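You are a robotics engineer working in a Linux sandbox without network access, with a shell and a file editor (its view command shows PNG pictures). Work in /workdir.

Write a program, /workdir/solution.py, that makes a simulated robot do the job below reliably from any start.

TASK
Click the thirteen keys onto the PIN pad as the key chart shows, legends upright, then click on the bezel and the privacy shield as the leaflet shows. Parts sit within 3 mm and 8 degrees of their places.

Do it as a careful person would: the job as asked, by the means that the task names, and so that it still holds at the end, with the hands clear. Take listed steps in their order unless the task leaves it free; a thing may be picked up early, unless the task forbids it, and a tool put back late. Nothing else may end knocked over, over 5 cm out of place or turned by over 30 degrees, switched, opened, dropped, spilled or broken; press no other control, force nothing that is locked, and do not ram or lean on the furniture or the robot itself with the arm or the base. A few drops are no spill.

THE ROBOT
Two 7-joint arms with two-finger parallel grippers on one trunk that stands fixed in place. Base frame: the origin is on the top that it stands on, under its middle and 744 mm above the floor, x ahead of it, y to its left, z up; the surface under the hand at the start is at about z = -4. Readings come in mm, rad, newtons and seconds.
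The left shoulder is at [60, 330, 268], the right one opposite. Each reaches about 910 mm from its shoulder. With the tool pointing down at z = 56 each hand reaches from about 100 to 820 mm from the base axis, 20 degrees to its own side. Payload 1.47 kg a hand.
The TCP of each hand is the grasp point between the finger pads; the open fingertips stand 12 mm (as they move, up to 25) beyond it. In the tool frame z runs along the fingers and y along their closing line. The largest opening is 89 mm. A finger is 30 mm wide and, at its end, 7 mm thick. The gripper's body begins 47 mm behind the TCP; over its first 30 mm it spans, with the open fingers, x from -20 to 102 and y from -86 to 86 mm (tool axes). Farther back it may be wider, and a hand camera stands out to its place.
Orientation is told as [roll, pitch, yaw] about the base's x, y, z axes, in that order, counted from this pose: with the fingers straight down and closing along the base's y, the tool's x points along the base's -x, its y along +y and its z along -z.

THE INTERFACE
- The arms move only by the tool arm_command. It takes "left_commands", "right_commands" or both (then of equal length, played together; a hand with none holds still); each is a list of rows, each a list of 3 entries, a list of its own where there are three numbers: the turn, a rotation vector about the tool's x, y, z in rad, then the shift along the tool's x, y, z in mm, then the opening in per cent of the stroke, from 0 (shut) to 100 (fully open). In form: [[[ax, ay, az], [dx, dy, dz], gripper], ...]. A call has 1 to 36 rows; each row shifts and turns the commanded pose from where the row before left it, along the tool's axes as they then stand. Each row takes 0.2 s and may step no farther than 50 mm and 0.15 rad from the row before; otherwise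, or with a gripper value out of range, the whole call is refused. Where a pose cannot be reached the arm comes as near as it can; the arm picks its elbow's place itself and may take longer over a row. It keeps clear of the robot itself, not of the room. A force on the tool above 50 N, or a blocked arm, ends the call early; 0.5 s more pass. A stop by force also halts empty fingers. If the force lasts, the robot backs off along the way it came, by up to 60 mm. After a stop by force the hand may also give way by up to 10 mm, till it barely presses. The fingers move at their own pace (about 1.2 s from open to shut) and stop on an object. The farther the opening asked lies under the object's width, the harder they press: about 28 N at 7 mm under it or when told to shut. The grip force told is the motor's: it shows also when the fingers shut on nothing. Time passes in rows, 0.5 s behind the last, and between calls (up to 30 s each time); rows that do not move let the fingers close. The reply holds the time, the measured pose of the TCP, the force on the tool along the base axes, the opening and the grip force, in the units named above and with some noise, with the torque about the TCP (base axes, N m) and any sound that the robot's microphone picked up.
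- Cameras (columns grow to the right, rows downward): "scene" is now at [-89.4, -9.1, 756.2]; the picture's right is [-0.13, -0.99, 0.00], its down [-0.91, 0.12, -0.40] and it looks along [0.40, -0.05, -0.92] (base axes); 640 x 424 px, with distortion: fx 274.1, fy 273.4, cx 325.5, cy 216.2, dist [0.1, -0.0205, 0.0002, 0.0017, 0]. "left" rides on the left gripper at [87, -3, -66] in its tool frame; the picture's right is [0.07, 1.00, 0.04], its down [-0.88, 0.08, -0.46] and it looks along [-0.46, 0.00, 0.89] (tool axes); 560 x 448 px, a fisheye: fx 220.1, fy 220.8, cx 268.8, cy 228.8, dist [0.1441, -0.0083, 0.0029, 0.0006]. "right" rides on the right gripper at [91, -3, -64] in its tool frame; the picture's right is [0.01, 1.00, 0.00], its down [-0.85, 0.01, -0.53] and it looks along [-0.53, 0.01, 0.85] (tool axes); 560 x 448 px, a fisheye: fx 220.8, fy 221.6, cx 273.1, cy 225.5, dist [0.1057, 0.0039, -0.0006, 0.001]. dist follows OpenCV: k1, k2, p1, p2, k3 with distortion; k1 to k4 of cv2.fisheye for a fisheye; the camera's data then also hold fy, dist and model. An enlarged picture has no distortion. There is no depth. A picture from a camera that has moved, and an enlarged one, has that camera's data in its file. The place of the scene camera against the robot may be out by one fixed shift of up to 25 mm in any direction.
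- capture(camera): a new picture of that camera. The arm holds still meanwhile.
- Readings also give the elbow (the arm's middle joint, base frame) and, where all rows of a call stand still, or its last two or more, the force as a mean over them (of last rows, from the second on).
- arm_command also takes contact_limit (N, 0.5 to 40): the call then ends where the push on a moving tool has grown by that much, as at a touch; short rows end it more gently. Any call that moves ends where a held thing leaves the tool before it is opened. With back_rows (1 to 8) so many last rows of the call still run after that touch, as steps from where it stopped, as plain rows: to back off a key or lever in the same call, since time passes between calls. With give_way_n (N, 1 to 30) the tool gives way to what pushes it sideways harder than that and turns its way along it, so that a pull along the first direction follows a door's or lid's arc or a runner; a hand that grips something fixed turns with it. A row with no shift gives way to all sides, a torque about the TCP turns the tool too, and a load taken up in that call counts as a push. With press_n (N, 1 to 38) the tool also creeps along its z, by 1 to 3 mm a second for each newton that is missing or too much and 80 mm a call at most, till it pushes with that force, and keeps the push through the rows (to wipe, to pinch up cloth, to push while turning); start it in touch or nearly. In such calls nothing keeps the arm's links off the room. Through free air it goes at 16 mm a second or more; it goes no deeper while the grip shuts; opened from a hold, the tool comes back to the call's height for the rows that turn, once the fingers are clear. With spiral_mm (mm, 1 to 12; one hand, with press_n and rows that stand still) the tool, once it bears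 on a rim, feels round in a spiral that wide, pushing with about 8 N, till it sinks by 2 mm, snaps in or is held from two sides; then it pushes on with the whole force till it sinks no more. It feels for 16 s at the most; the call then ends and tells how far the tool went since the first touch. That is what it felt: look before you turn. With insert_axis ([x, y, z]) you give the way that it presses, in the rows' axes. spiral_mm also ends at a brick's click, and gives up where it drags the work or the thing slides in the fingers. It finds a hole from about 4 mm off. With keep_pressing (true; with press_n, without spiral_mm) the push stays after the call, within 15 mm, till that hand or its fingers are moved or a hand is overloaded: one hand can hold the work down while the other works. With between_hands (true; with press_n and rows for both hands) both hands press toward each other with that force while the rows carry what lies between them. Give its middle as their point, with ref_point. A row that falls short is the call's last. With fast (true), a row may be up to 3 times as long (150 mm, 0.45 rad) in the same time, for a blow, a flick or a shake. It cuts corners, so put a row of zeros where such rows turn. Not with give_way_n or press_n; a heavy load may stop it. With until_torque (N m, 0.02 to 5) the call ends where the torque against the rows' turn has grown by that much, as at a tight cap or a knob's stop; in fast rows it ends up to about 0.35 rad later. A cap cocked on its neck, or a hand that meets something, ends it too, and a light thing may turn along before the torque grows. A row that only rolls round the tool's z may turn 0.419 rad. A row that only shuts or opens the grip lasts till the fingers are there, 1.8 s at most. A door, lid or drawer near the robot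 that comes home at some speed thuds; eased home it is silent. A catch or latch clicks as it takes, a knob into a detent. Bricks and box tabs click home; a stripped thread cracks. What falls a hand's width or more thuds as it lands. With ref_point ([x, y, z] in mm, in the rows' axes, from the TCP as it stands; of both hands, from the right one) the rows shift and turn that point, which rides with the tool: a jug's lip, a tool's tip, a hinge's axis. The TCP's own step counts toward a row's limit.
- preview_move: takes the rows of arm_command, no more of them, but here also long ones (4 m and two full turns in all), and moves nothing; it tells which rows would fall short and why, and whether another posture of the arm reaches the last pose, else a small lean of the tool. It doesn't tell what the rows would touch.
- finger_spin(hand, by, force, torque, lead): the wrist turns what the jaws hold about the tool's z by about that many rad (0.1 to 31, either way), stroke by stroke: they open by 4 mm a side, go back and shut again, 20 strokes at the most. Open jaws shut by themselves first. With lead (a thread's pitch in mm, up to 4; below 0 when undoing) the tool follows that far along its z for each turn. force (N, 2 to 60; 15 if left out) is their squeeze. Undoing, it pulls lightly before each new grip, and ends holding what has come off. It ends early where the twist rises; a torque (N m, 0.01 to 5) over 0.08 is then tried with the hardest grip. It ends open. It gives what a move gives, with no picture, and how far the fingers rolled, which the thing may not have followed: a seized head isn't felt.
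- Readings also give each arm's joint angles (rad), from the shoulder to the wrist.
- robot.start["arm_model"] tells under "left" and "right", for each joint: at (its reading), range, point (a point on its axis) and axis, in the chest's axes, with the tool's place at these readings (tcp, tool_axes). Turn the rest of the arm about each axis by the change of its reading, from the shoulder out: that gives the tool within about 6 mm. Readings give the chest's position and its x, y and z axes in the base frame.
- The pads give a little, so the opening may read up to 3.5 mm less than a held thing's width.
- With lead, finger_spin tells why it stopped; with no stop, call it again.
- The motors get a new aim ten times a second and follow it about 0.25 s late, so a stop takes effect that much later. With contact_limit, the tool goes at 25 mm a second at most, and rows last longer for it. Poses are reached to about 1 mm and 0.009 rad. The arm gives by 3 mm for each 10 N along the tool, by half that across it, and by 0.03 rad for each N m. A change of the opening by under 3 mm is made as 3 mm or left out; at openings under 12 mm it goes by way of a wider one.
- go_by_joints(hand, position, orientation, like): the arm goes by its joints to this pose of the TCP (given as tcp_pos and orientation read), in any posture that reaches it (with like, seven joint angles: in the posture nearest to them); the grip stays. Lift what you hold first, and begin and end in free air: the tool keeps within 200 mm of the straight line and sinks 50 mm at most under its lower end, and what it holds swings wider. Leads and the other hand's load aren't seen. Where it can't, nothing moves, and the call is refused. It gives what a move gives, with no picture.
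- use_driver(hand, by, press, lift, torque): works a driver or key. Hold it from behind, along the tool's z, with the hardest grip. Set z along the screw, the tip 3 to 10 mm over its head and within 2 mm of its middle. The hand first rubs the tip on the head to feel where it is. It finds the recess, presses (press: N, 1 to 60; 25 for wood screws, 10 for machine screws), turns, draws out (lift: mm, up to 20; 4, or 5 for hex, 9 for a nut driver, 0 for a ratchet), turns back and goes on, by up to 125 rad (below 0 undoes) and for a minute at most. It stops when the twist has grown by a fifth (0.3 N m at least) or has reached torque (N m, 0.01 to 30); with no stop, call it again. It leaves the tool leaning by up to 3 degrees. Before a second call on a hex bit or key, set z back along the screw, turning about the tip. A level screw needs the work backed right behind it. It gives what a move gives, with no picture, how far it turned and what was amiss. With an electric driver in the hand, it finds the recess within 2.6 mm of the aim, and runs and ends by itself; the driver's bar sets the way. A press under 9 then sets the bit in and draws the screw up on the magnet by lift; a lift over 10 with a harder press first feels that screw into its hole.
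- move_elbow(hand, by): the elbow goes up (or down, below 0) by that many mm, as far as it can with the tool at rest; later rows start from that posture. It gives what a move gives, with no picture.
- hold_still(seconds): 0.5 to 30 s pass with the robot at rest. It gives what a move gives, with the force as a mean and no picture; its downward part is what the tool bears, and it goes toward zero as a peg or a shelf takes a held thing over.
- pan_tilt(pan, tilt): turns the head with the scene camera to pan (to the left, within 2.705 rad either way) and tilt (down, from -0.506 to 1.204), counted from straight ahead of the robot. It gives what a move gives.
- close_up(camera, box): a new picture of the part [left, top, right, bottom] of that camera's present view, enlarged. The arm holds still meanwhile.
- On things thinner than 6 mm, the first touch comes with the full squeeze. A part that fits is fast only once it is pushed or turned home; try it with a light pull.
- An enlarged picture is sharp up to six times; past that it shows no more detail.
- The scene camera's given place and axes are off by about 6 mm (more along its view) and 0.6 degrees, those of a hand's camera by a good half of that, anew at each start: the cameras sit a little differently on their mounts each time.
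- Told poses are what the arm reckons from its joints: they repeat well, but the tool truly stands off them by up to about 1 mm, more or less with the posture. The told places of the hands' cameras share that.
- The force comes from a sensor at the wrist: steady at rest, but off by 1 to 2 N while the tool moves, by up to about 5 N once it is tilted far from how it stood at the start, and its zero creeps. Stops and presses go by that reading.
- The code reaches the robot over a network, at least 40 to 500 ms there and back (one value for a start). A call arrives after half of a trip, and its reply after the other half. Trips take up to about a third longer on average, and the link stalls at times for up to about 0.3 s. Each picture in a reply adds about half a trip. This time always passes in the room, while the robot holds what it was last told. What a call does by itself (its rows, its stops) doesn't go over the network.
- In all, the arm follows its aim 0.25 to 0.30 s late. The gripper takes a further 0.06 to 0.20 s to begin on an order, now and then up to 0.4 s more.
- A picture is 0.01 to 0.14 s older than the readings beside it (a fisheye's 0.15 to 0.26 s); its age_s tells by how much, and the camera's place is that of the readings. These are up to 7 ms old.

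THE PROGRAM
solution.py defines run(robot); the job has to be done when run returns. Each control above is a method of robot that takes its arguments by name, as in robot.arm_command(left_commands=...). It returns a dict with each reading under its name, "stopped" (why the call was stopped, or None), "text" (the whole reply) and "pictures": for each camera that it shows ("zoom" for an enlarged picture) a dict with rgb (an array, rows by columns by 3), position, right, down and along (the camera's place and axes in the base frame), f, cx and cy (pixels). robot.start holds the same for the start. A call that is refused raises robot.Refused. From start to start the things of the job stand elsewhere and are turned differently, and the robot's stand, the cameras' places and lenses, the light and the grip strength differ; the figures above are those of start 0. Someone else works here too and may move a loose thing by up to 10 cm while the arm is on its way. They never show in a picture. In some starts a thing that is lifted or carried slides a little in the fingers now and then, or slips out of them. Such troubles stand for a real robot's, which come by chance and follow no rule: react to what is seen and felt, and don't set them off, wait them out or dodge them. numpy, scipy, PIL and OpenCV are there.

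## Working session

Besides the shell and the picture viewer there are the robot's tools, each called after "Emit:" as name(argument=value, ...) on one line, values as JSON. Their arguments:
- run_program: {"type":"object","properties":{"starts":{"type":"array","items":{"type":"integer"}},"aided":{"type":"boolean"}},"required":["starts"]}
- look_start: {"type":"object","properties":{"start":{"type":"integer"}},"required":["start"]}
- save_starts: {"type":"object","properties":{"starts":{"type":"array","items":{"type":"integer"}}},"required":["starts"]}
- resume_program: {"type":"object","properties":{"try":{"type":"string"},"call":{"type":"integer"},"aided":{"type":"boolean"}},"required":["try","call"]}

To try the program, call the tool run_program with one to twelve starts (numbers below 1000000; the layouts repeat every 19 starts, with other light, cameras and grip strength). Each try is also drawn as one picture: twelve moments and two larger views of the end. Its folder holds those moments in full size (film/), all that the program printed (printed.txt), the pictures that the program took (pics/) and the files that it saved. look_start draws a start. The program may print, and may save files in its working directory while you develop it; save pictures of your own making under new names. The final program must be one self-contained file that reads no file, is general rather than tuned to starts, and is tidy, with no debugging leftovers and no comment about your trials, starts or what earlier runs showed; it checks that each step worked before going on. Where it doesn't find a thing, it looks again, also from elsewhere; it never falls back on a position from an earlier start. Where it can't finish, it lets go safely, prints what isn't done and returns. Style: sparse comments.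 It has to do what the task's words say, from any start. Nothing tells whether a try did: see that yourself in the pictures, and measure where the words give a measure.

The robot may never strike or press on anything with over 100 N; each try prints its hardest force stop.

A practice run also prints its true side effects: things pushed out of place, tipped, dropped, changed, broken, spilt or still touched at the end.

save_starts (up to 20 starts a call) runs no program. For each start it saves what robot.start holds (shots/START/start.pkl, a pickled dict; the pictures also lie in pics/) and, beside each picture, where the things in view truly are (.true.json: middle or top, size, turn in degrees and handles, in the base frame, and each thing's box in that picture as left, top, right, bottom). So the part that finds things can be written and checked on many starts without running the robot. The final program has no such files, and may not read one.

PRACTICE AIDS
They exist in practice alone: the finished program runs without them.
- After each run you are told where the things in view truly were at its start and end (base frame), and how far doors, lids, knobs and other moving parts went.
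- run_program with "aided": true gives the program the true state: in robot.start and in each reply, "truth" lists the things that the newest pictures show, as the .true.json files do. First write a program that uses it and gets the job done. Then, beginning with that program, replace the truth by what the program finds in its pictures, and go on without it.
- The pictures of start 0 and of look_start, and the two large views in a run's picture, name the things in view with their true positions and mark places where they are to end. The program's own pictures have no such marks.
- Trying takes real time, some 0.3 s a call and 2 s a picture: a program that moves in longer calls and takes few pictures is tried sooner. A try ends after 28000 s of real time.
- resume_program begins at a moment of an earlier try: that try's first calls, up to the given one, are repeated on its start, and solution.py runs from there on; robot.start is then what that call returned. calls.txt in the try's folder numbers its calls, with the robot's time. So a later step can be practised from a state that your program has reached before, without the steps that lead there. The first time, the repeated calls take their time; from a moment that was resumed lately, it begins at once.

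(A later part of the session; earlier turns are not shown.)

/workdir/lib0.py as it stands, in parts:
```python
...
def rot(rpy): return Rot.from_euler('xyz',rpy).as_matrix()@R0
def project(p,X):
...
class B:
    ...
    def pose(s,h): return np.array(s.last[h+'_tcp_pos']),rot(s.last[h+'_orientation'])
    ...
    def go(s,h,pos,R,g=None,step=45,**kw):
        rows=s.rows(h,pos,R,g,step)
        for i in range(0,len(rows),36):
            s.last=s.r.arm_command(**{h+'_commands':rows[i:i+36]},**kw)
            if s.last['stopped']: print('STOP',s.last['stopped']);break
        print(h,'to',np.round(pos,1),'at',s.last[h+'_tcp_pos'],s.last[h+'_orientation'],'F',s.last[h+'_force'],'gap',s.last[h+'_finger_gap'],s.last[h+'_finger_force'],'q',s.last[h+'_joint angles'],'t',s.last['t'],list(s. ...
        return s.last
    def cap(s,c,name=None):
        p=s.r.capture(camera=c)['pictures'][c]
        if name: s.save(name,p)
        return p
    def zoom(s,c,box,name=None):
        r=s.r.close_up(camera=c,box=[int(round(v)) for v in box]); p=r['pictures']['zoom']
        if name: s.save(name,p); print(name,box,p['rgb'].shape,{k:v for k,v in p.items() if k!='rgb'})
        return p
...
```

Emit:
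run_program(starts=[0], aided=true)

```text
start 0: the program crashed; ended at 18 s after 24 calls; force stops 0; side effects: none; picture: runs/002_start0/film.png
truly, at the start (base frame, mm): number one key middle [470.0, 181.0, 2.0], turned -147.0 degrees; number two key middle [368.0, -236.0, 2.0], turned 117.0 degrees; number three key middle [300.0, 130.0, 2.0], turned 169.0 degrees; number four key middle [382.0, -155.0, 2.0], turned -3.0 degrees; number five key middle [167.0, 273.0, 2.0], turned -23.0 degrees; number six key middle [189.0, 121.0, 2.0], turned 24.0 degrees; number seven key middle [143.0, 38.0, 2.0], turned 155.0 degrees; number eight key middle [210.0, -154.0, 2.0], turned 157.0 degrees; number nine key middle [296.0, -123.0, 2.0], turned -91.0 degrees; number zero key middle [261.0, 119.0, 2.0], turned 125.0 degrees; cancel key middle [289.0, 179.0, 2.0], turned 89.0 degrees; clear key middle [313.0, -330.0, 2.0], turned -87.0 degrees; enter key middle [177.0, -179.0, 2.0], turned -154.0 degrees; key bezel middle [111.0, -56.0, 4.0], turned 78.0 degrees; privacy shield middle [389.0, 170.0, 14.0], turned 76.0 degrees; key chart middle [613.0, 193.0, 129.0], turned -93.0 degrees
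truly, at the end (base frame, mm): number one key middle [470.0, 181.0, 2.0], turned -147.0 degrees; number two key middle [368.0, -236.0, 2.0], turned 117.0 degrees; number three key middle [300.0, 130.0, 2.0], turned 169.0 degrees; number four key middle [382.0, -155.0, 2.0], turned -3.0 degrees; number five key middle [167.0, 273.0, 2.0], turned -23.0 degrees; number six key middle [189.0, 121.0, 2.0], turned 24.0 degrees; number seven key middle [143.0, 38.0, 2.0], turned 155.0 degrees; number eight key middle [210.0, -154.0, 2.0], turned 157.0 degrees; number nine key middle [296.0, -123.0, 2.0], turned -91.0 degrees; number zero key middle [261.0, 119.0, 2.0], turned 125.0 degrees; cancel key middle [289.0, 179.0, 2.0], turned 89.0 degrees; clear key middle [313.0, -330.0, 2.0], turned -87.0 degrees; enter key middle [177.0, -179.0, 2.0], turned -154.0 degrees; key bezel middle [111.0, -56.0, 4.0], turned 78.0 degrees; privacy shield middle [389.0, 170.0, 14.0], turned 76.0 degrees; key chart middle [613.0, 193.0, 129.0], turned -93.0 degrees
t64(294.7923911797217)] (560, 560, 3) {'position': array([279.9, -22.5, 193.6]), 'right': array([-0.0101,  1.    ,  0.0026]), 'down': array([0.8495, 0.0071, 0.5277]), 'along': array([ 0.5276,  0.0075, -0.8495]), 'f': 349.7, 'cx': 209.8, 'cy': 427.9, 'age_s': 0.214}
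padz2 [np.float64(242.21186096321082), np.float64(66.75806189712502), np.float64(362.2118609632108), np.float64(186.758061897125)] (560, 560, 3) {'position': array([279.9, -22.6, 193.6]), 'right': array([-0.0101,  1.    ,  0.0027]), 'down': array([0.8495, 0.0071, 0.5277]), 'along': array([ 0.5276,  0.0077, -0.8495]), 'f': 833.7, 'cx': 147.8, 'cy': 706.2, 'age_s': 0.218}
key9 [np.float64(130.34945443268901), np.float64(99.44401609404261), np.float64(180.34945443268901), np.float64(149.4440160940426)] (560, 560, 3) {'position': array([279.9, -22.6, 193.6]), 'right': array([-0.0101,  1.    ,  0.0026]), 'down': array([0.8495, 0.0071, 0.5277]), 'along': array([ 0.5276,  0.0076, -0.8495]), 'f': 1692.9, 'cx': 1325.3, 'cy': 1177.2, 'age_s': 0.246}
key4 [np.float64(120.15166848984705), np.float64(187.48873705461193), np.float64(170.15166848984705), np.float64(237.48873705461193)] (560, 560, 3) {'position': array([279.9, -22.6, 193.6]), 'right': array([-0.0101,  1.    ,  0.0027]), 'down': array([0.8495, 0.0071, 0.5277]), 'along': array([ 0.5276,  0.0076, -0.8495]), 'f': 1902.4, 'cx': 1495.1, 'cy': 411.6, 'age_s': 0.231}
right to [220 -56 130] at [220.3, -56.2, 130.4] [0.004, 0.002, -0.002] F [-0.1, -0.2, 0.2] gap 88.8 0.1 q [1.407, -0.403, -0.379, 2.716, -0.197, 0.812, -1.946] t 16.7 []
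Traceback (most recent call last):
  File "solution.py", line 73, in run
    b.zoom_at('right',p,[111,-56,5],90,'bezz')
    ~~~~~~~~~^^^^^^^^^^^^^^^^^^^^^^^^^^^^^^^^^
  File "solution.py", line 49, in zoom_at
    u,v=project(p,X); return s.zoom(c,[u-half,v-half,u+half,v+half],name)
                             ~~~~~~^^^^^^^^^^^^^^^^^^^^^^^^^^^^^^^^^^^^^^
  File "solution.py", line 45, in zoom
    r=s.r.close_up(camera=c,box=[int(round(v)) for v in box]); p=r['pictures']['zoom']
Refused: -15 is not a number from 0 to 448
```

```bash
cd /workdir; ls runs/002_start0 runs/002_start0/*/; head -50 runs/002_start0/printed.txt | cut -c1-300; cat runs/002_start0/calls.txt | cut -c1-200
```

```text
runs/002_start0:
bez.pkl
bez.png
calls.txt
film
film.png
key4.pkl
key4.png
key9.pkl
key9.png
leaf.pkl
leaf.png
leaf0.pkl
leaf0.png
leaf_00.pkl
leaf_00.png
leaf_01.pkl
leaf_01.png
leaf_02.pkl
leaf_02.png
leaf_10.pkl
leaf_10.png
leaf_11.pkl
leaf_11.png
leaf_12.pkl
leaf_12.png
leaf_20.pkl
leaf_20.png
leaf_21.pkl
leaf_21.png
leaf_22.pkl
leaf_22.png
pad.pkl
pad.png
padz.pkl
padz.png
padz2.pkl
padz2.png
pics
printed.txt
solution.py

runs/002_start0/film/:
00_0s.png
01_0s.png
02_5s.png
03_5s.png
04_5s.png
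05_11s.png
06_11s.png
07_17s.png
08_17s.png
09_17s.png
10_18s.png
11_18s.png

runs/002_start0/pics/:
000_left.json
000_left.png
000_right.json
000_right.png
000_scene.json
000_scene.png
002_right.json
002_right.png
004_right.json
004_right.png
005_zoom.json
005_zoom.png
006_zoom.json
006_zoom.png
007_zoom.json
007_zoom.png
008_zoom.json
008_zoom.png
010_zoom.json
010_zoom.png
011_zoom.json
011_zoom.png
012_zoom.json
012_zoom.png
013_zoom.json
013_zoom.png
014_zoom.json
014_zoom.png
019_right.json
019_right.png
020_zoom.json
020_zoom.png
021_zoom.json
021_zoom.png
022_zoom.json
022_zoom.png
023_zoom.json
023_zoom.png
026_right.json
026_right.png
[{'name': 'number one key', 'centre': [470.0, 181.0, 2.0], 'size': [20.0, 14.0, 11.0], 'yaw': -147.0, 'tilt': 0, 'foot_top_z': [-4.0, 7.0]}, {'name': 'number two key', 'centre': [368.0, -236.0, 2.0], 'size': [20.0, 14.0, 11.0], 'yaw': 117.0, 'tilt': 0, 'foot_top_z': [-4.0, 7.0]}, {'name': 'number th
right to [ 420 -170  240] at [419.7, -170.0, 240.0] [-0.003, -0.15, -0.002] F [-0.2, -0.6, -0.1] gap 88.8 0.0 q [1.119, -0.443, -0.597, 2.391, -0.382, 1.026, -2.403] t 1.1 []
t: 1.1
left_tcp_pos: [428.0, 177.1, 244.9]
left_orientation: [-0.001, 0.0, 0.002]
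left_force: [0.0, 0.1, 0.2]
left_wrist_torque: [-0.01, 0.0, 0.0]
left_finger_gap: 88.8
left_finger_force: 0.0
left_joint angles: [1.304, -0.375, -0.812, 2.243, -0.291, 1.178, -2.499]
left_elbow: [77.0, 411.2, 554.0]
right_tcp_pos: [419.7, -170.0, 240.0]
right_orientation: [-0.003, -0.15, -0.002]
right_force: [-0.2, -0.6, -0.1]
right_wrist_torque: [0.08, -0.03, 0.02]
right_finger_gap: 88.8
right_finger_force: 0.0
right_joint angles: [1.119, -0.443, -0.597, 2.391, -0.382, 1.026, -2.403]
right_elbow: [49.0, -421.2, 551.0]
right joints allow a turn about the tool's z of: [6.283, -1.222]
chest position: [0.1, -0.0, 267.9]
chest axes: [[1.0, 0.0, 0.0], [0.0, 1.0, 0.0], [0.0, 0.0, 1.0]]
head pan, tilt: [-0.129, 1.161]
right to [ 440 -170  240] at [440.5, -169.6, 239.6] [0.005, -0.498, 0.003] F [0.2, -0.6, -0.4] gap 88.8 0.0 q [0.956, -0.532, -0.457, 2.599, -0.742, 0.702, -2.142] t 3.1 []
leaf_00 [100, 100, 240, 212] (560, 560, 3) {'position': array([ 330.5, -173.2,  253. ]), 'right': array([-0.0177,  0.9999,  0.0023]), 'down': array([0.4974, 0.0067, 0.8675]), 'along': array([ 0.8674,  0.0165, -0.4974]), 'f': 658.3, 'cx': 659.0, 'cy': 538.0, 'age_s': 0.221}
leaf_01 [100, 190, 240, 302] (560, 560, 3) {'position': array([ 330.5, -173.2,  253. ]), 'right': array([-0.0177,  0.9999,  0.0023]), 'down': array([0.4974, 0.0068, 0.8675]), 'along': array([ 0.8673,  0.0165, -0.4975]), 'f': 705.7, 'cx': 666.2, 'cy': 199.5, 'age_s': 0.216}
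leaf_02 [100, 280, 240, 392] (560, 560, 3) {'position': array([ 330.5, -173.2,  253. ]), 'right': array([-0.0177,  0.9999,  0.0023]), 'down': array([0.4975, 0.0068, 0.8675]), 'along': array([ 0.8673,  0.0165, -0.4975]), 'f': 603.4, 'cx': 652.0, 'cy': -108.3, 'age_s': 0.24}
leaf_10 [210, 100, 350, 212] (560, 560, 3) {'position': array([ 330.5, -173.2,  253. ]), 'right': array([-0.0177,  0.9999,  0.0023]), 'down': array([0.4975, 0.0068, 0.8675]), 'along': array([ 0.8673,  0.0165, -0.4975]), 'f': 797.1, 'cx': 251.0, 'cy': 555.4, 'age_s': 0.214}
leaf_11 [210, 190, 350, 302] (560, 560, 3) {'position': array([ 330.5, -173.2,  253. ]), 'right': array([-0.0177,  0.9999,  0.0023]), 'down': array([0.4975, 0.0068, 0.8675]), 'along': array([ 0.8673,  0.0165, -0.4975]), 'f': 838.2, 'cx': 250.8, 'cy': 196.3, 'age_s': 0.242}
leaf_12 [210, 280, 350, 392] (560, 560, 3) {'position': array([ 330.5, -173.2,  253. ]), 'right': array([-0.0177,  0.9999,  0.0023]), 'down': array([0.4975, 0.0068, 0.8675]), 'along': array([ 0.8673,  0.0165, -0.4975]), 'f': 747.1, 'cx': 250.7, 'cy': -146.8, 'age_s': 0.24}
leaf_20 [320, 100, 460, 212] (560, 560, 3) {'position': array([ 330.5, -173.2,  253. ]), 'right': array([-0.0177,  0.9999,  0.0023]), 'down': array([0.4975, 0.0068, 0.8675]), 'along': array([ 0.8673,  0.0165, -0.4975]), 'f': 622.0, 'cx': -133.9, 'cy': 531.0, 'age_s': 0.228}
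leaf_21 [320, 190, 460, 302] (560, 560, 3) {'position': array([ 330.5, -173.2,  253. ]), 'right': array([-0.0177,  0.9999,  0.0023]), 'down': array([0.4975, 0.0068, 0.8675]), 'along': array([ 0.8673,  0.0165, -0.4975]), 'f': 671.0, 'cx': -144.4, 'cy': 201.1, 'age_s': 0.232}
leaf_22 [320, 280, 460, 392] (560, 560, 3) {'position': array([ 330.5, -173.2,  253. ]), 'right': array([-0.0177,  0.9999,  0.0023]), 'down': array([0.4975, 0.0068, 0.8675]), 'along': array([ 0.8673,  0.0165, -0.4975]), 'f': 565.7, 'cx': -123.2, 'cy': -94.6, 'age_s': 0.217}
right to [ 380 -250  240] at [379.9, -249.8, 240.6] [-0.001, -0.004, 0.002] F [0.1, -0.1, -0.2] gap 88.8 0.1 q [1.019, -0.634, -0.646, 2.45, -0.389, 1.243, -2.539] t 9.3 []
left to [380 250 240] at [379.9, 249.7, 240.0] [-0.003, -0.003, 0.0] F [0.0, -0.1, -0.5] gap 88.8 0.0 q [1.112, -0.681, -0.717, 2.449, -0.447, 1.267, -2.484] t 10.5 []
right to [370 -20 130] at [370.6, -20.0, 130.2] [-0.003, -0.002, -0.002] F [0.1, -0.4, 0.2] gap 88.8 0.0 q [1.346, 0.042, -0.562, 2.304, 0.024, 0.805, -2.374] t 12.6 []
padz [np.float64(169.99035398198276), np.float64(34.792391179721704), np.float64(429.99035398198276), np.float64(294.7923911797217)] (560, 560, 3) {'position': array([279.9, -22.5, 193.6]), 'right': array([-0.0101,  1.    ,  0.0026]), 'down': array([0.8495, 0.0071, 0.5277]), 'along': array([ 0.5276,
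padz2 [np.float64(242.21186096321082), np.float64(66.75806189712502), np.float64(362.2118609632108), np.float64(186.758061897125)] (560, 560, 3) {'position': array([279.9, -22.6, 193.6]), 'right': array([-0.0101,  1.    ,  0.0027]), 'down': array([0.8495, 0.0071, 0.5277]), 'along': array([ 0.5276,  
key9 [np.float64(130.34945443268901), np.float64(99.44401609404261), np.float64(180.34945443268901), np.float64(149.4440160940426)] (560, 560, 3) {'position': array([279.9, -22.6, 193.6]), 'right': array([-0.0101,  1.    ,  0.0026]), 'down': array([0.8495, 0.0071, 0.5277]), 'along': array([ 0.5276, 
key4 [np.float64(120.15166848984705), np.float64(187.48873705461193), np.float64(170.15166848984705), np.float64(237.48873705461193)] (560, 560, 3) {'position': array([279.9, -22.6, 193.6]), 'right': array([-0.0101,  1.    ,  0.0027]), 'down': array([0.8495, 0.0071, 0.5277]), 'along': array([ 0.5276
right to [220 -56 130] at [220.3, -56.2, 130.4] [0.004, 0.002, -0.002] F [-0.1, -0.2, 0.2] gap 88.8 0.1 q [1.407, -0.403, -0.379, 2.716, -0.197, 0.812, -1.946] t 16.7 []
Traceback (most recent call last):
  File "solution.py", line 73, in run
    b.zoom_at('right',p,[111,-56,5],90,'bezz')
    ~~~~~~~~~^^^^^^^^^^^^^^^^^^^^^^^^^^^^^^^^^
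  File "solution.py", line 49, in zoom_at
1 1.1 s arm_command
2 1.4 s capture
3 3.1 s arm_command
4 3.4 s capture
5 3.8 s close_up
6 4.3 s close_up
7 4.8 s close_up
8 5.2 s close_up
9 5.8 s close_up
10 6.2 s close_up
11 6.6 s close_up
12 7.1 s close_up
13 7.5 s close_up
14 9.3 s arm_command
15 10.5 s arm_command
16 12.6 s arm_command
17 12.9 s capture
18 13.4 s close_up
19 13.8 s close_up
20 14.3 s close_up
21 14.8 s close_up
22 16.7 s arm_command
23 17.0 s capture
```

View /workdir/runs/002_start0/film.png

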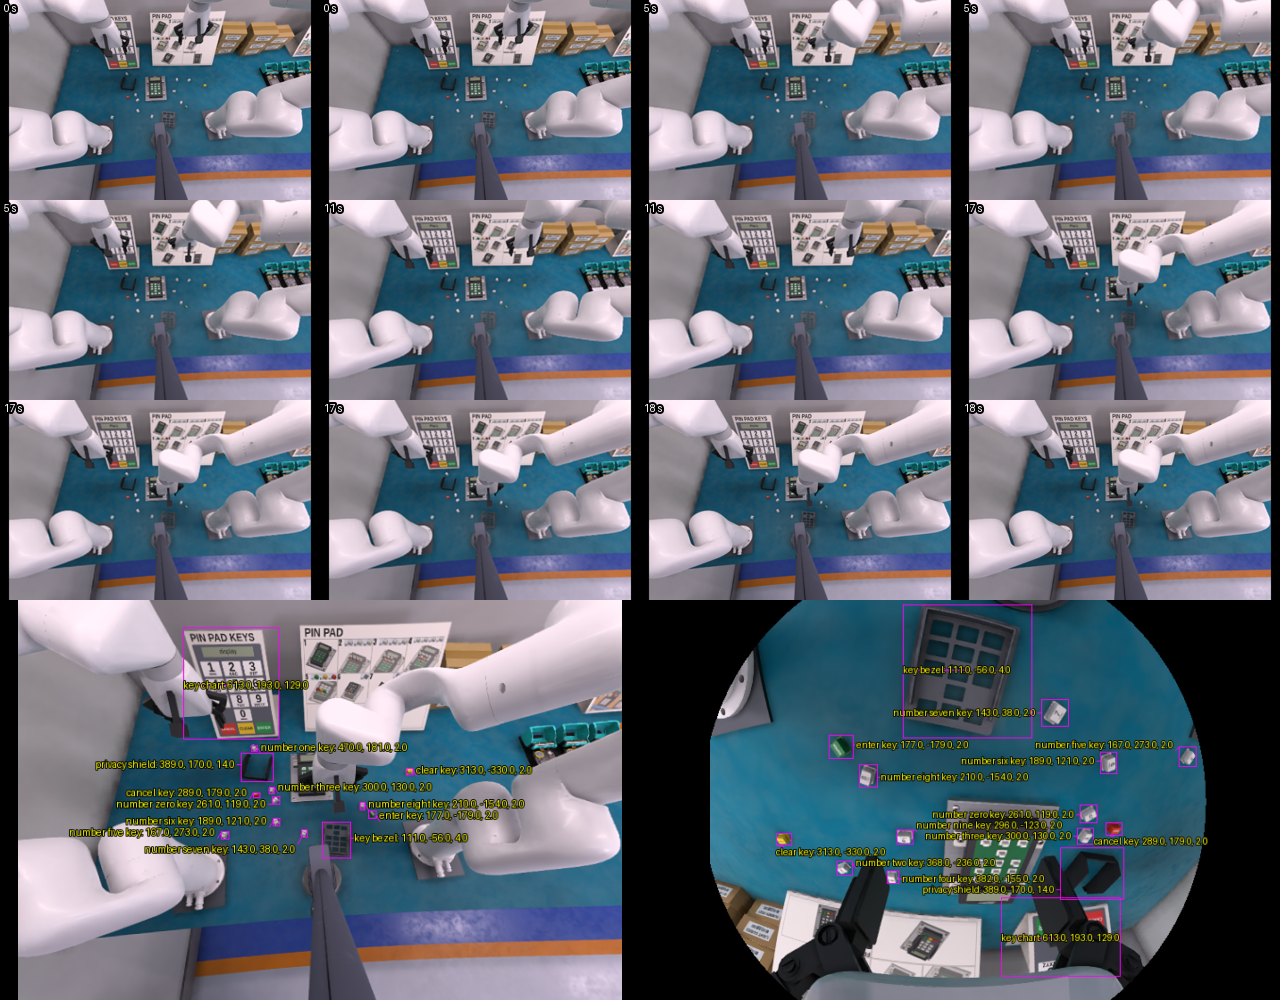

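```bash
cd /workdir; cat > st.py <<'E'
from lib0 import *
d='runs/002_start0/'
ps=[pickle.load(open(d+f'leaf_{i}{j}.pkl','rb')) for i in range(3) for j in range(3)]
base=pickle.load(open(d+'leaf.pkl','rb'))
W,H=1900,1300;f=1050
u,v=np.meshgrid(np.arange(W),np.arange(H))
p=ps[4]
X=p['position']+300*(p['along']-((u-W/2)/f)[...,None]*p['right']-((v-H/2+50)/f)[...,None]*p['down'])
out=np.zeros((H,W,3),np.uint8)
for q in [base]+ps:
    uv=project(q,X).astype(np.float32)
    im=cv2.remap(q['rgb'],uv[...,0],uv[...,1],cv2.INTER_CUBIC)
    m=(uv[...,0]>1)&(uv[...,1]>1)&(uv[...,0]<q['rgb'].shape[1]-2)&(uv[...,1]<q['rgb'].shape[0]-2)
    out[m]=im[m]
cv2.imwrite('pics/leaf.png',out[...,::-1])
ims=[cv2.imread(d+n+'.png') for n in ['padz','padz2','key9','key4']]
cv2.imwrite('pics/m.png',np.vstack([np.hstack(ims[:2]),np.hstack(ims[2:])]))
E
python3 st.py
```

```text
(no output)
```

View /workdir/pics/leaf.png

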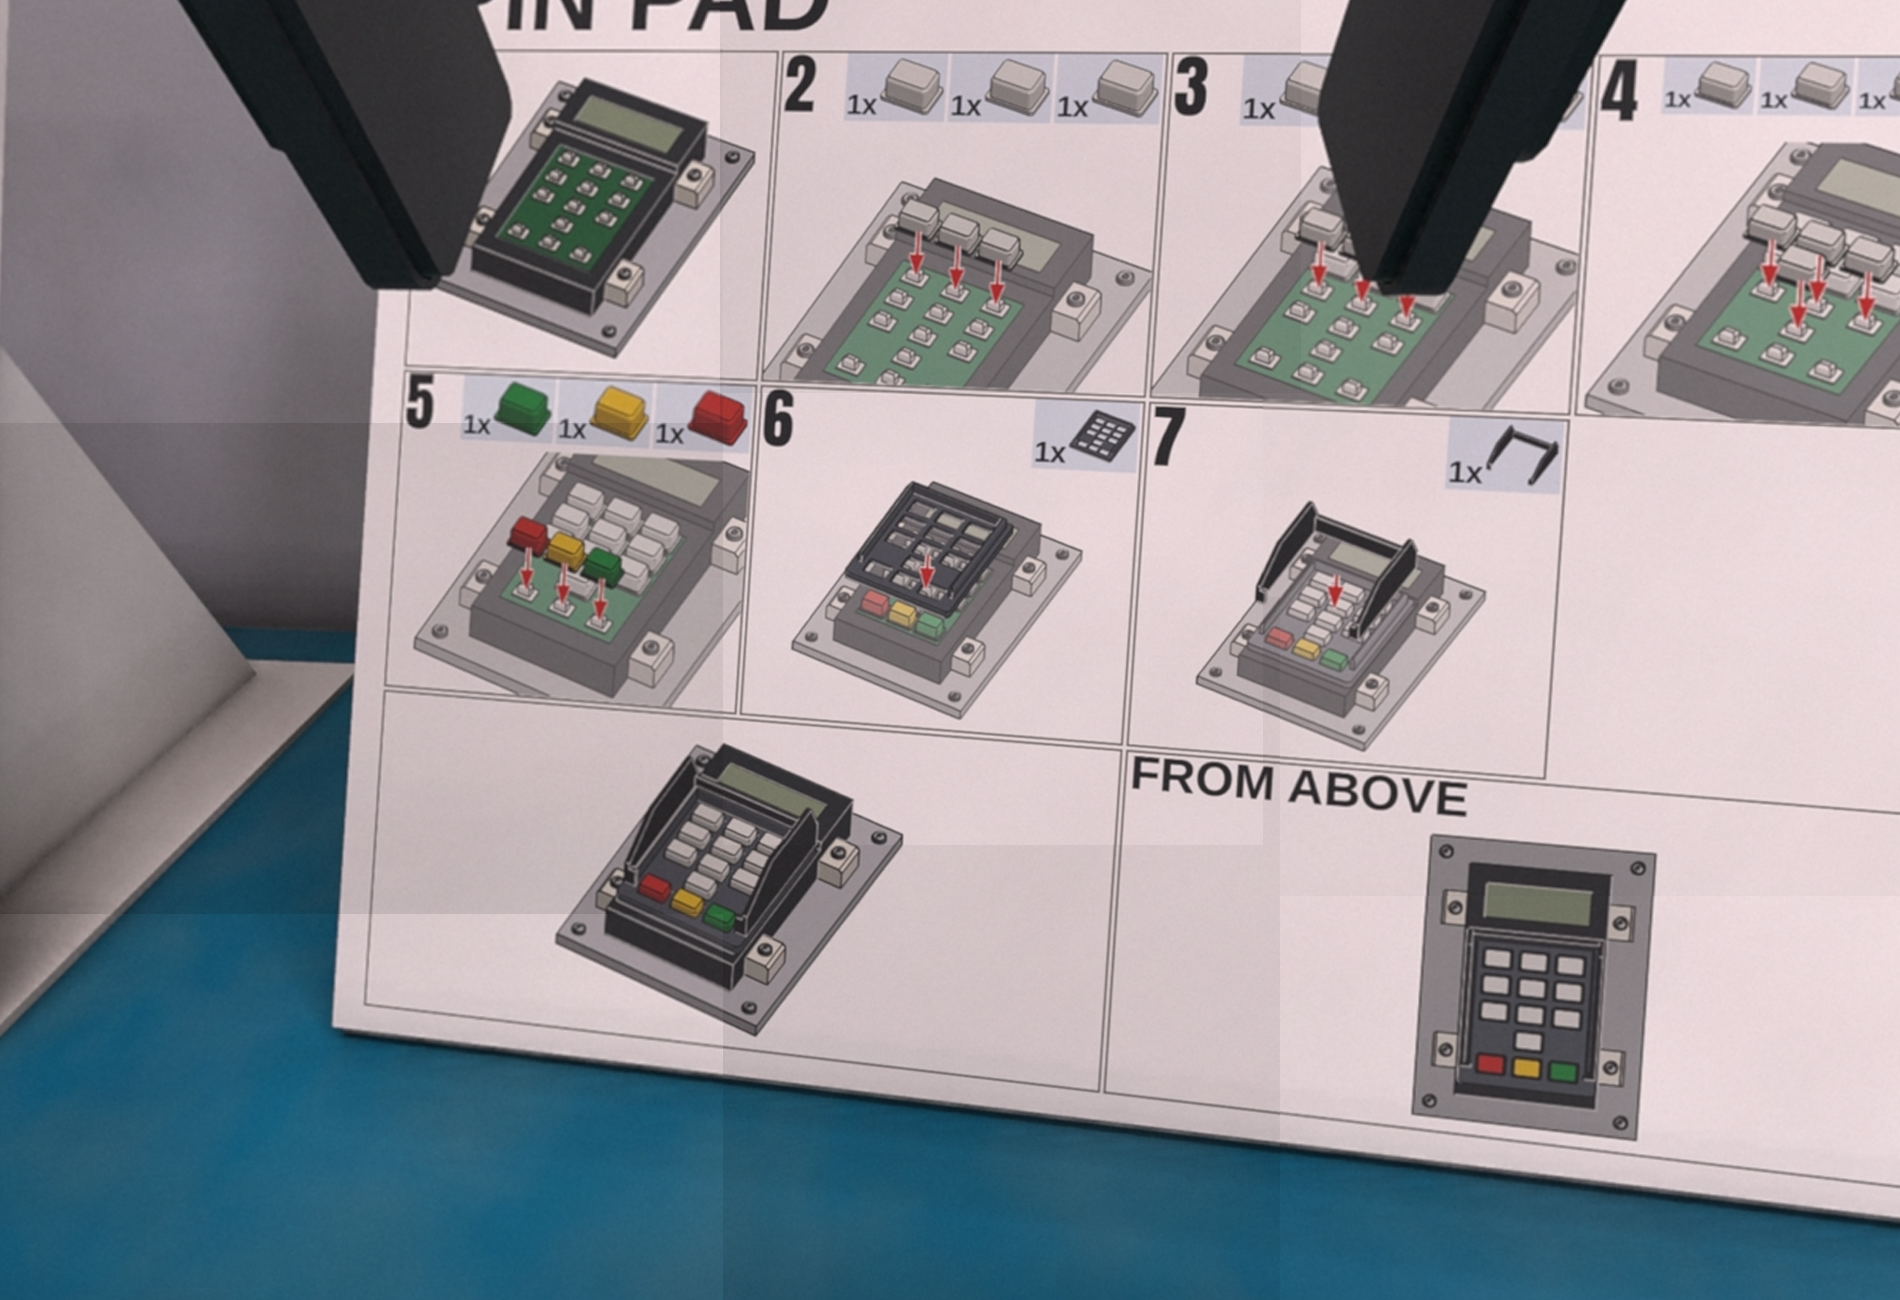

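View /workdir/pics/m.png

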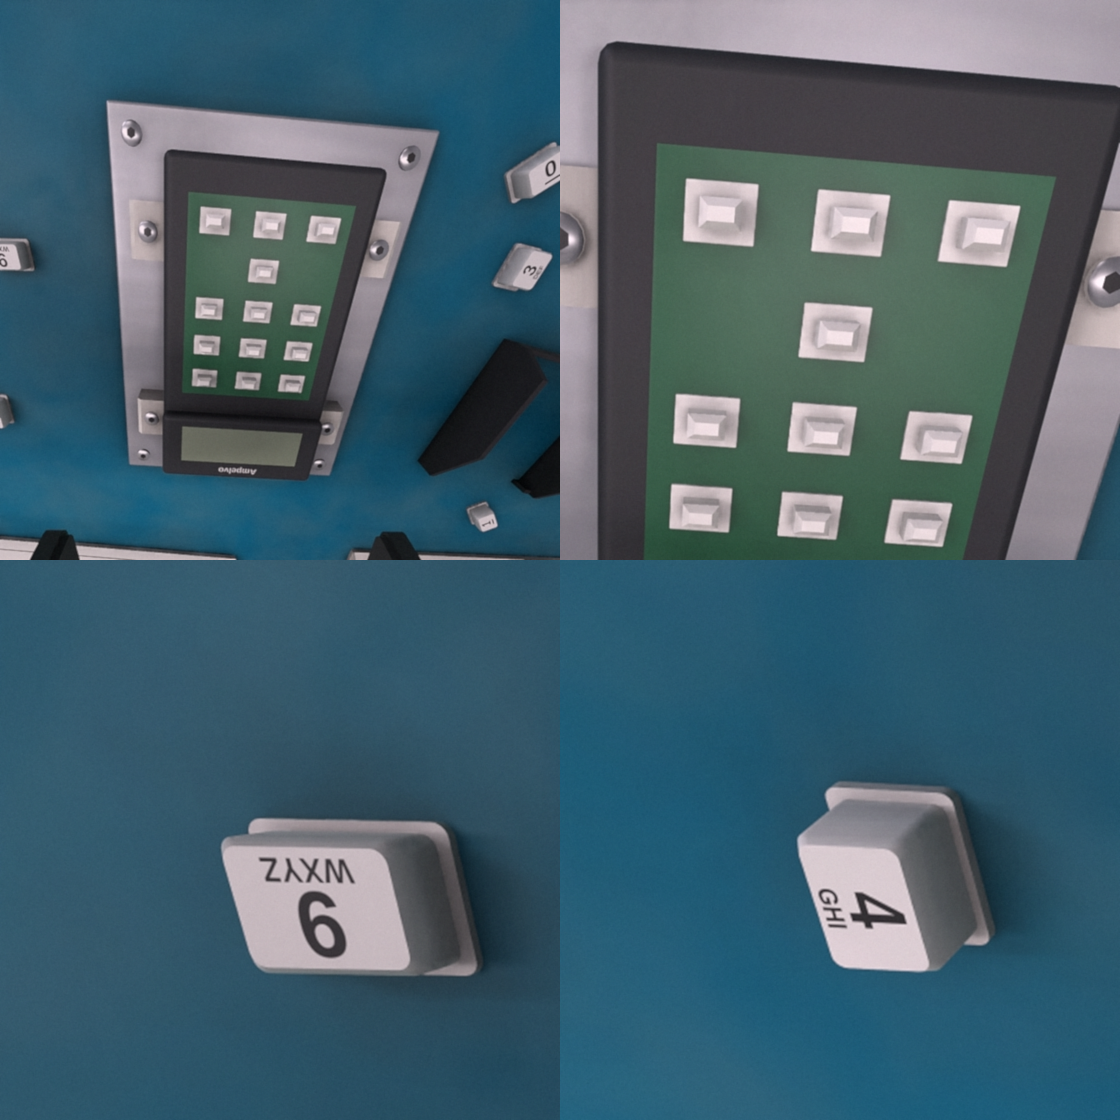

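```bash
cd /workdir; python3 - <<'E'
s=open('lib0.py').read()
s=s.replace("u,v=project(p,X); return","u,v=project(p,X); u=np.clip(u,half,560-half); v=np.clip(v,half,448-half); return")
s=s.replace("; print(name,box,p['rgb'].shape,{k:v for k,v in p.items() if k!='rgb'})","")
s+='''    def cam(s,h):
        st=s.r.start; p=st['pictures'][h]; Rs=rot(st[h+'_orientation']); t,R=s.pose(h); M=R@Rs.T
        q=dict(p); q['position']=t+M@(p['position']-np.array(st[h+'_tcp_pos']))
        for k in('right','down','along'): q[k]=M@p[k]
        return q
    def shot(s,h,X,rad,name):
        p=s.cam(h); X=np.array(X,float)
        pts=X+rad*np.array([[np.cos(a),np.sin(a),0] for a in np.arange(12)*np.pi/6])
        uv=project(p,pts); lo,hi=uv.min(0),uv.max(0); c=(lo+hi)/2; half=min(max(hi-lo)/2,220)
        c=np.clip(c,half,[560-half,448-half])
        return s.zoom(h,[*(c-half),*(c+half)],name)
    def view(s,h,X,yaw,back,z,pitch=0,g=None):
        R=rot([0,pitch,yaw]); c=np.array([X[0]-back*np.cos(yaw),X[1]-back*np.sin(yaw),z])
        return s.go(h,c-R@np.array([89,-3,-65]),R,g)
'''
open('lib0.py','w').write(s)
E
cat lib0.py > solution.py; cat >> solution.py <<'E'
def run(robot):
    b=B(robot); d=np.radians
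    T={t['name']:t for t in robot.start['truth']}
    b.go('left',[380,300,240],rot([0,0,0]))
    P=[320,0,22]
    for i,(yaw,back,z,pitch) in enumerate([(0,40,170,0),(0,100,150,0),(-90,60,170,0),(-90,0,200,.3),(-180,60,170,0),(-180,100,150,0),(-260,60,170,0),(-260,130,150,-.3)]):
        b.view('right',P,d(yaw),back,z,pitch)
        b.shot('right',P,65,f'pad{i}')
        if i in(0,2,4,6): b.shot('right',[340,0,10],120,f'padw{i}')
    b.view('right',P,d(-180),60,200)
    X=T['key bezel']['centre']
    for i,(yaw,back,z) in enumerate([(-180,30,150),(-180,130,130),(-230,110,130),(-130,110,130),(-90,60,150),(-30,0,150)]):
        b.view('right',X,d(yaw),back,z)
        b.shot('right',X,70,f'bez{i}')
    for n,t in T.items():
        if n.endswith(' key') and t['centre'][1]<0:
            b.view('right',t['centre'],d(-60),10,160)
            b.shot('right',t['centre'],22,'key_'+n.split()[-2])
    b.go('right',[330,-280,100],rot([0,0,-1]),g=0)
    b.go('right',[330,-280,100],rot([0,0,-1]),g=0)
    b.cap('right','closed'); b.zoom('right',[190,220,350,380],'closedz')
    b.go('right',[380,-300,240],rot([0,0,0]))
    X=T['privacy shield']['centre']
    for i,(yaw,back,z) in enumerate([(0,0,170),(0,120,150),(45,120,150),(90,120,150),(170,60,160),(260,110,150)]):
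        b.view('left',X,d(yaw),back,z)
        b.shot('left',X,72,f'sh{i}')
    b.view('left',X,d(140),0,180)
    for n,t in T.items():
        if n.endswith(' key') and t['centre'][1]>0:
            b.view('left',t['centre'],d(90),10,160)
            b.shot('left',t['centre'],22,'key_'+n.split()[-2])
E
cat > mont.py <<'E'
import sys,cv2,numpy as np
def mont(ims,n,sz=None,out='pics/m.png'):
    ims=[cv2.imread(i) if isinstance(i,str) else i for i in ims]
    if sz: ims=[cv2.resize(i,(sz,int(sz*i.shape[0]/i.shape[1])),interpolation=cv2.INTER_AREA) for i in ims]
    H=max(i.shape[0] for i in ims);W=max(i.shape[1] for i in ims)
    o=np.zeros((H*((len(ims)+n-1)//n),W*n,3),np.uint8)
    for k,i in enumerate(ims):
        if i.ndim==2:i=np.dstack([i]*3)
        o[k//n*H:k//n*H+i.shape[0],k%n*W:k%n*W+i.shape[1]]=i
    cv2.imwrite(out,o)
if __name__=='__main__':
    n=int(sys.argv[1]);sz=int(sys.argv[2]);g=float(sys.argv[3])
    mont([(255*(cv2.imread(f)/255.)**g).astype(np.uint8) for f in sys.argv[4:]],n,sz or None)
E
```

```text
(no output)
```

Emit:
run_program(starts=[0], aided=true)

```text
start 0: the program ran to its end; ended at 102 s after 78 calls; force stops 0; side effects: pressed on wallx+ with the arm or base; picture: runs/003_start0/film.png
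truly, at the start (base frame, mm): number one key middle [470.0, 181.0, 2.0], turned -147.0 degrees; number two key middle [368.0, -236.0, 2.0], turned 117.0 degrees; number three key middle [300.0, 130.0, 2.0], turned 169.0 degrees; number four key middle [382.0, -155.0, 2.0], turned -3.0 degrees; number five key middle [167.0, 273.0, 2.0], turned -23.0 degrees; number six key middle [189.0, 121.0, 2.0], turned 24.0 degrees; number seven key middle [143.0, 38.0, 2.0], turned 155.0 degrees; number eight key middle [210.0, -154.0, 2.0], turned 157.0 degrees; number nine key middle [296.0, -123.0, 2.0], turned -91.0 degrees; number zero key middle [261.0, 119.0, 2.0], turned 125.0 degrees; cancel key middle [289.0, 179.0, 2.0], turned 89.0 degrees; clear key middle [313.0, -330.0, 2.0], turned -87.0 degrees; enter key middle [177.0, -179.0, 2.0], turned -154.0 degrees; key bezel middle [111.0, -56.0, 4.0], turned 78.0 degrees; privacy shield middle [389.0, 170.0, 14.0], turned 76.0 degrees; key chart middle [613.0, 193.0, 129.0], turned -93.0 degrees
truly, at the end (base frame, mm): number one key middle [470.0, 181.0, 2.0], turned -147.0 degrees; number two key middle [368.0, -236.0, 2.0], turned 117.0 degrees; number three key middle [300.0, 130.0, 2.0], turned 169.0 degrees; number four key middle [382.0, -155.0, 2.0], turned -3.0 degrees; number five key middle [167.0, 273.0, 2.0], turned -23.0 degrees; number six key middle [189.0, 121.0, 2.0], turned 24.0 degrees; number seven key middle [143.0, 38.0, 2.0], turned 155.0 degrees; number eight key middle [210.0, -154.0, 2.0], turned 157.0 degrees; number nine key middle [296.0, -123.0, 2.0], turned -91.0 degrees; number zero key middle [261.0, 119.0, 2.0], turned 125.0 degrees; cancel key middle [289.0, 179.0, 2.0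], turned 89.0 degrees; clear key middle [313.0, -330.0, 2.0], turned -87.0 degrees; enter key middle [177.0, -179.0, 2.0], turned -154.0 degrees; key bezel middle [111.0, -56.0, 4.0], turned 78.0 degrees; privacy shield middle [389.0, 170.0, 14.0], turned 76.0 degrees; pin pad leaflet middle [590.0, -222.0, 129.0], turned -97.0 degrees
  85. ] at [365.4, 150.5, 84.7] [0.004, 0.001, 0.784] F [0.2, 0.0, -0.5] gap 88.8 0.0 q [1.379, -0.183, -0.873, 2.637, -0.236, 0.641, -1.651] t 71.0 []
left to [386. 139.  85.] at [386.7, 138.7, 85.4] [-0.002, 0.003, 1.571] F [-0.1, 0.3, -0.2] gap 88.8 0.1 q [1.309, -0.072, -0.787, 2.564, -0.084, 0.627, -0.981] t 73.5 []
left to [359.9 172.1  95. ] at [358.8, 172.5, 94.8] [-0.002, 0.0, 2.963] F [0.2, 0.0, -0.5] gap 88.8 0.1 q [1.08, -0.248, -0.618, 2.686, -0.232, 0.674, 0.482] t 76.8 []
left to [395.6 190.2  85. ] at [395.9, 189.2, 85.2] [-0.005, 0.002, -1.745] F [0.1, -0.1, -0.4] gap 88.8 0.1 q [0.848, -0.099, -0.457, 2.604, -0.075, 0.634, 1.85] t 80.5 []
left to [318.9 224.9 115. ] at [318.7, 225.6, 115.1] [0.002, 0.007, 2.441] F [0.2, 0.1, -0.5] gap 88.8 0.1 q [1.049, -0.634, -0.726, 2.836, -0.532, 0.876, 0.086] t 84.8 []
left to [467. 260.  95.] at [467.1, 260.1, 95.2] [0.004, 0.002, 1.573] F [0.2, -0.2, -0.5] gap 88.8 0.1 q [1.868, -0.269, -1.7, 2.414, -0.4, 0.737, -1.103] t 87.0 []
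left to [297. 209.  95.] at [297.1, 209.2, 94.2] [-0.01, -0.009, 1.571] F [0.3, 0.2, -0.4] gap 88.8 0.0 q [1.175, -0.648, -0.801, 2.894, -0.639, 0.838, -0.625] t 89.2 []
STOP stopped in row 4 (left hand): the arm was blocked; the commanded pose is now the measured one
left to [164. 352.  95.] at [227.0, 286.2, 94.2] [0.0, 0.002, 1.571] F [0.1, 0.0, -0.3] gap 88.8 0.0 q [0.768, -1.285, -0.757, 3.157, -0.759, 1.272, -0.792] t 91.4 []
STOP stopped in row 2 (left hand): the arm was blocked (forearm on something outside); the commanded pose is now the measured one
left to [186. 200.  95.] at [227.1, 288.0, 94.5] [0.003, -0.003, 1.583] F [0.6, 0.1, 0.0] gap 88.8 0.1 q [0.77, -1.285, -0.759, 3.152, -0.763, 1.279, -0.78] t 94.0 []
STOP stopped in row 2 (left hand): the arm was blocked (forearm on something outside); the commanded pose is now the measured one
left to [140. 117.  95.] at [225.2, 291.7, 92.7] [0.014, -0.014, 1.62] F [0.1, 0.2, -0.2] gap 88.8 0.0 q [0.735, -1.253, -0.726, 3.156, -0.73, 1.264, -0.777] t 96.7 []
STOP stopped in row 2 (left hand): the arm was blocked (forearm on something outside); the commanded pose is now the measured one
left to [258. 198.  95.] at [230.7, 277.4, 92.8] [0.016, -0.009, 1.625] F [0.2, 0.0, -0.4] gap 88.8 0.1 q [0.778, -1.148, -0.684, 3.136, -0.677, 1.169, -0.745] t 99.4 []
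left to [286. 258.  95.] at [286.3, 257.8, 94.9] [0.0, 0.0, 1.571] F [0.0, 0.4, -0.4] gap 88.8 0.0 q [0.962, -0.812, -0.791, 2.971, -0.695, 0.937, -0.757] t 101.1 []
```

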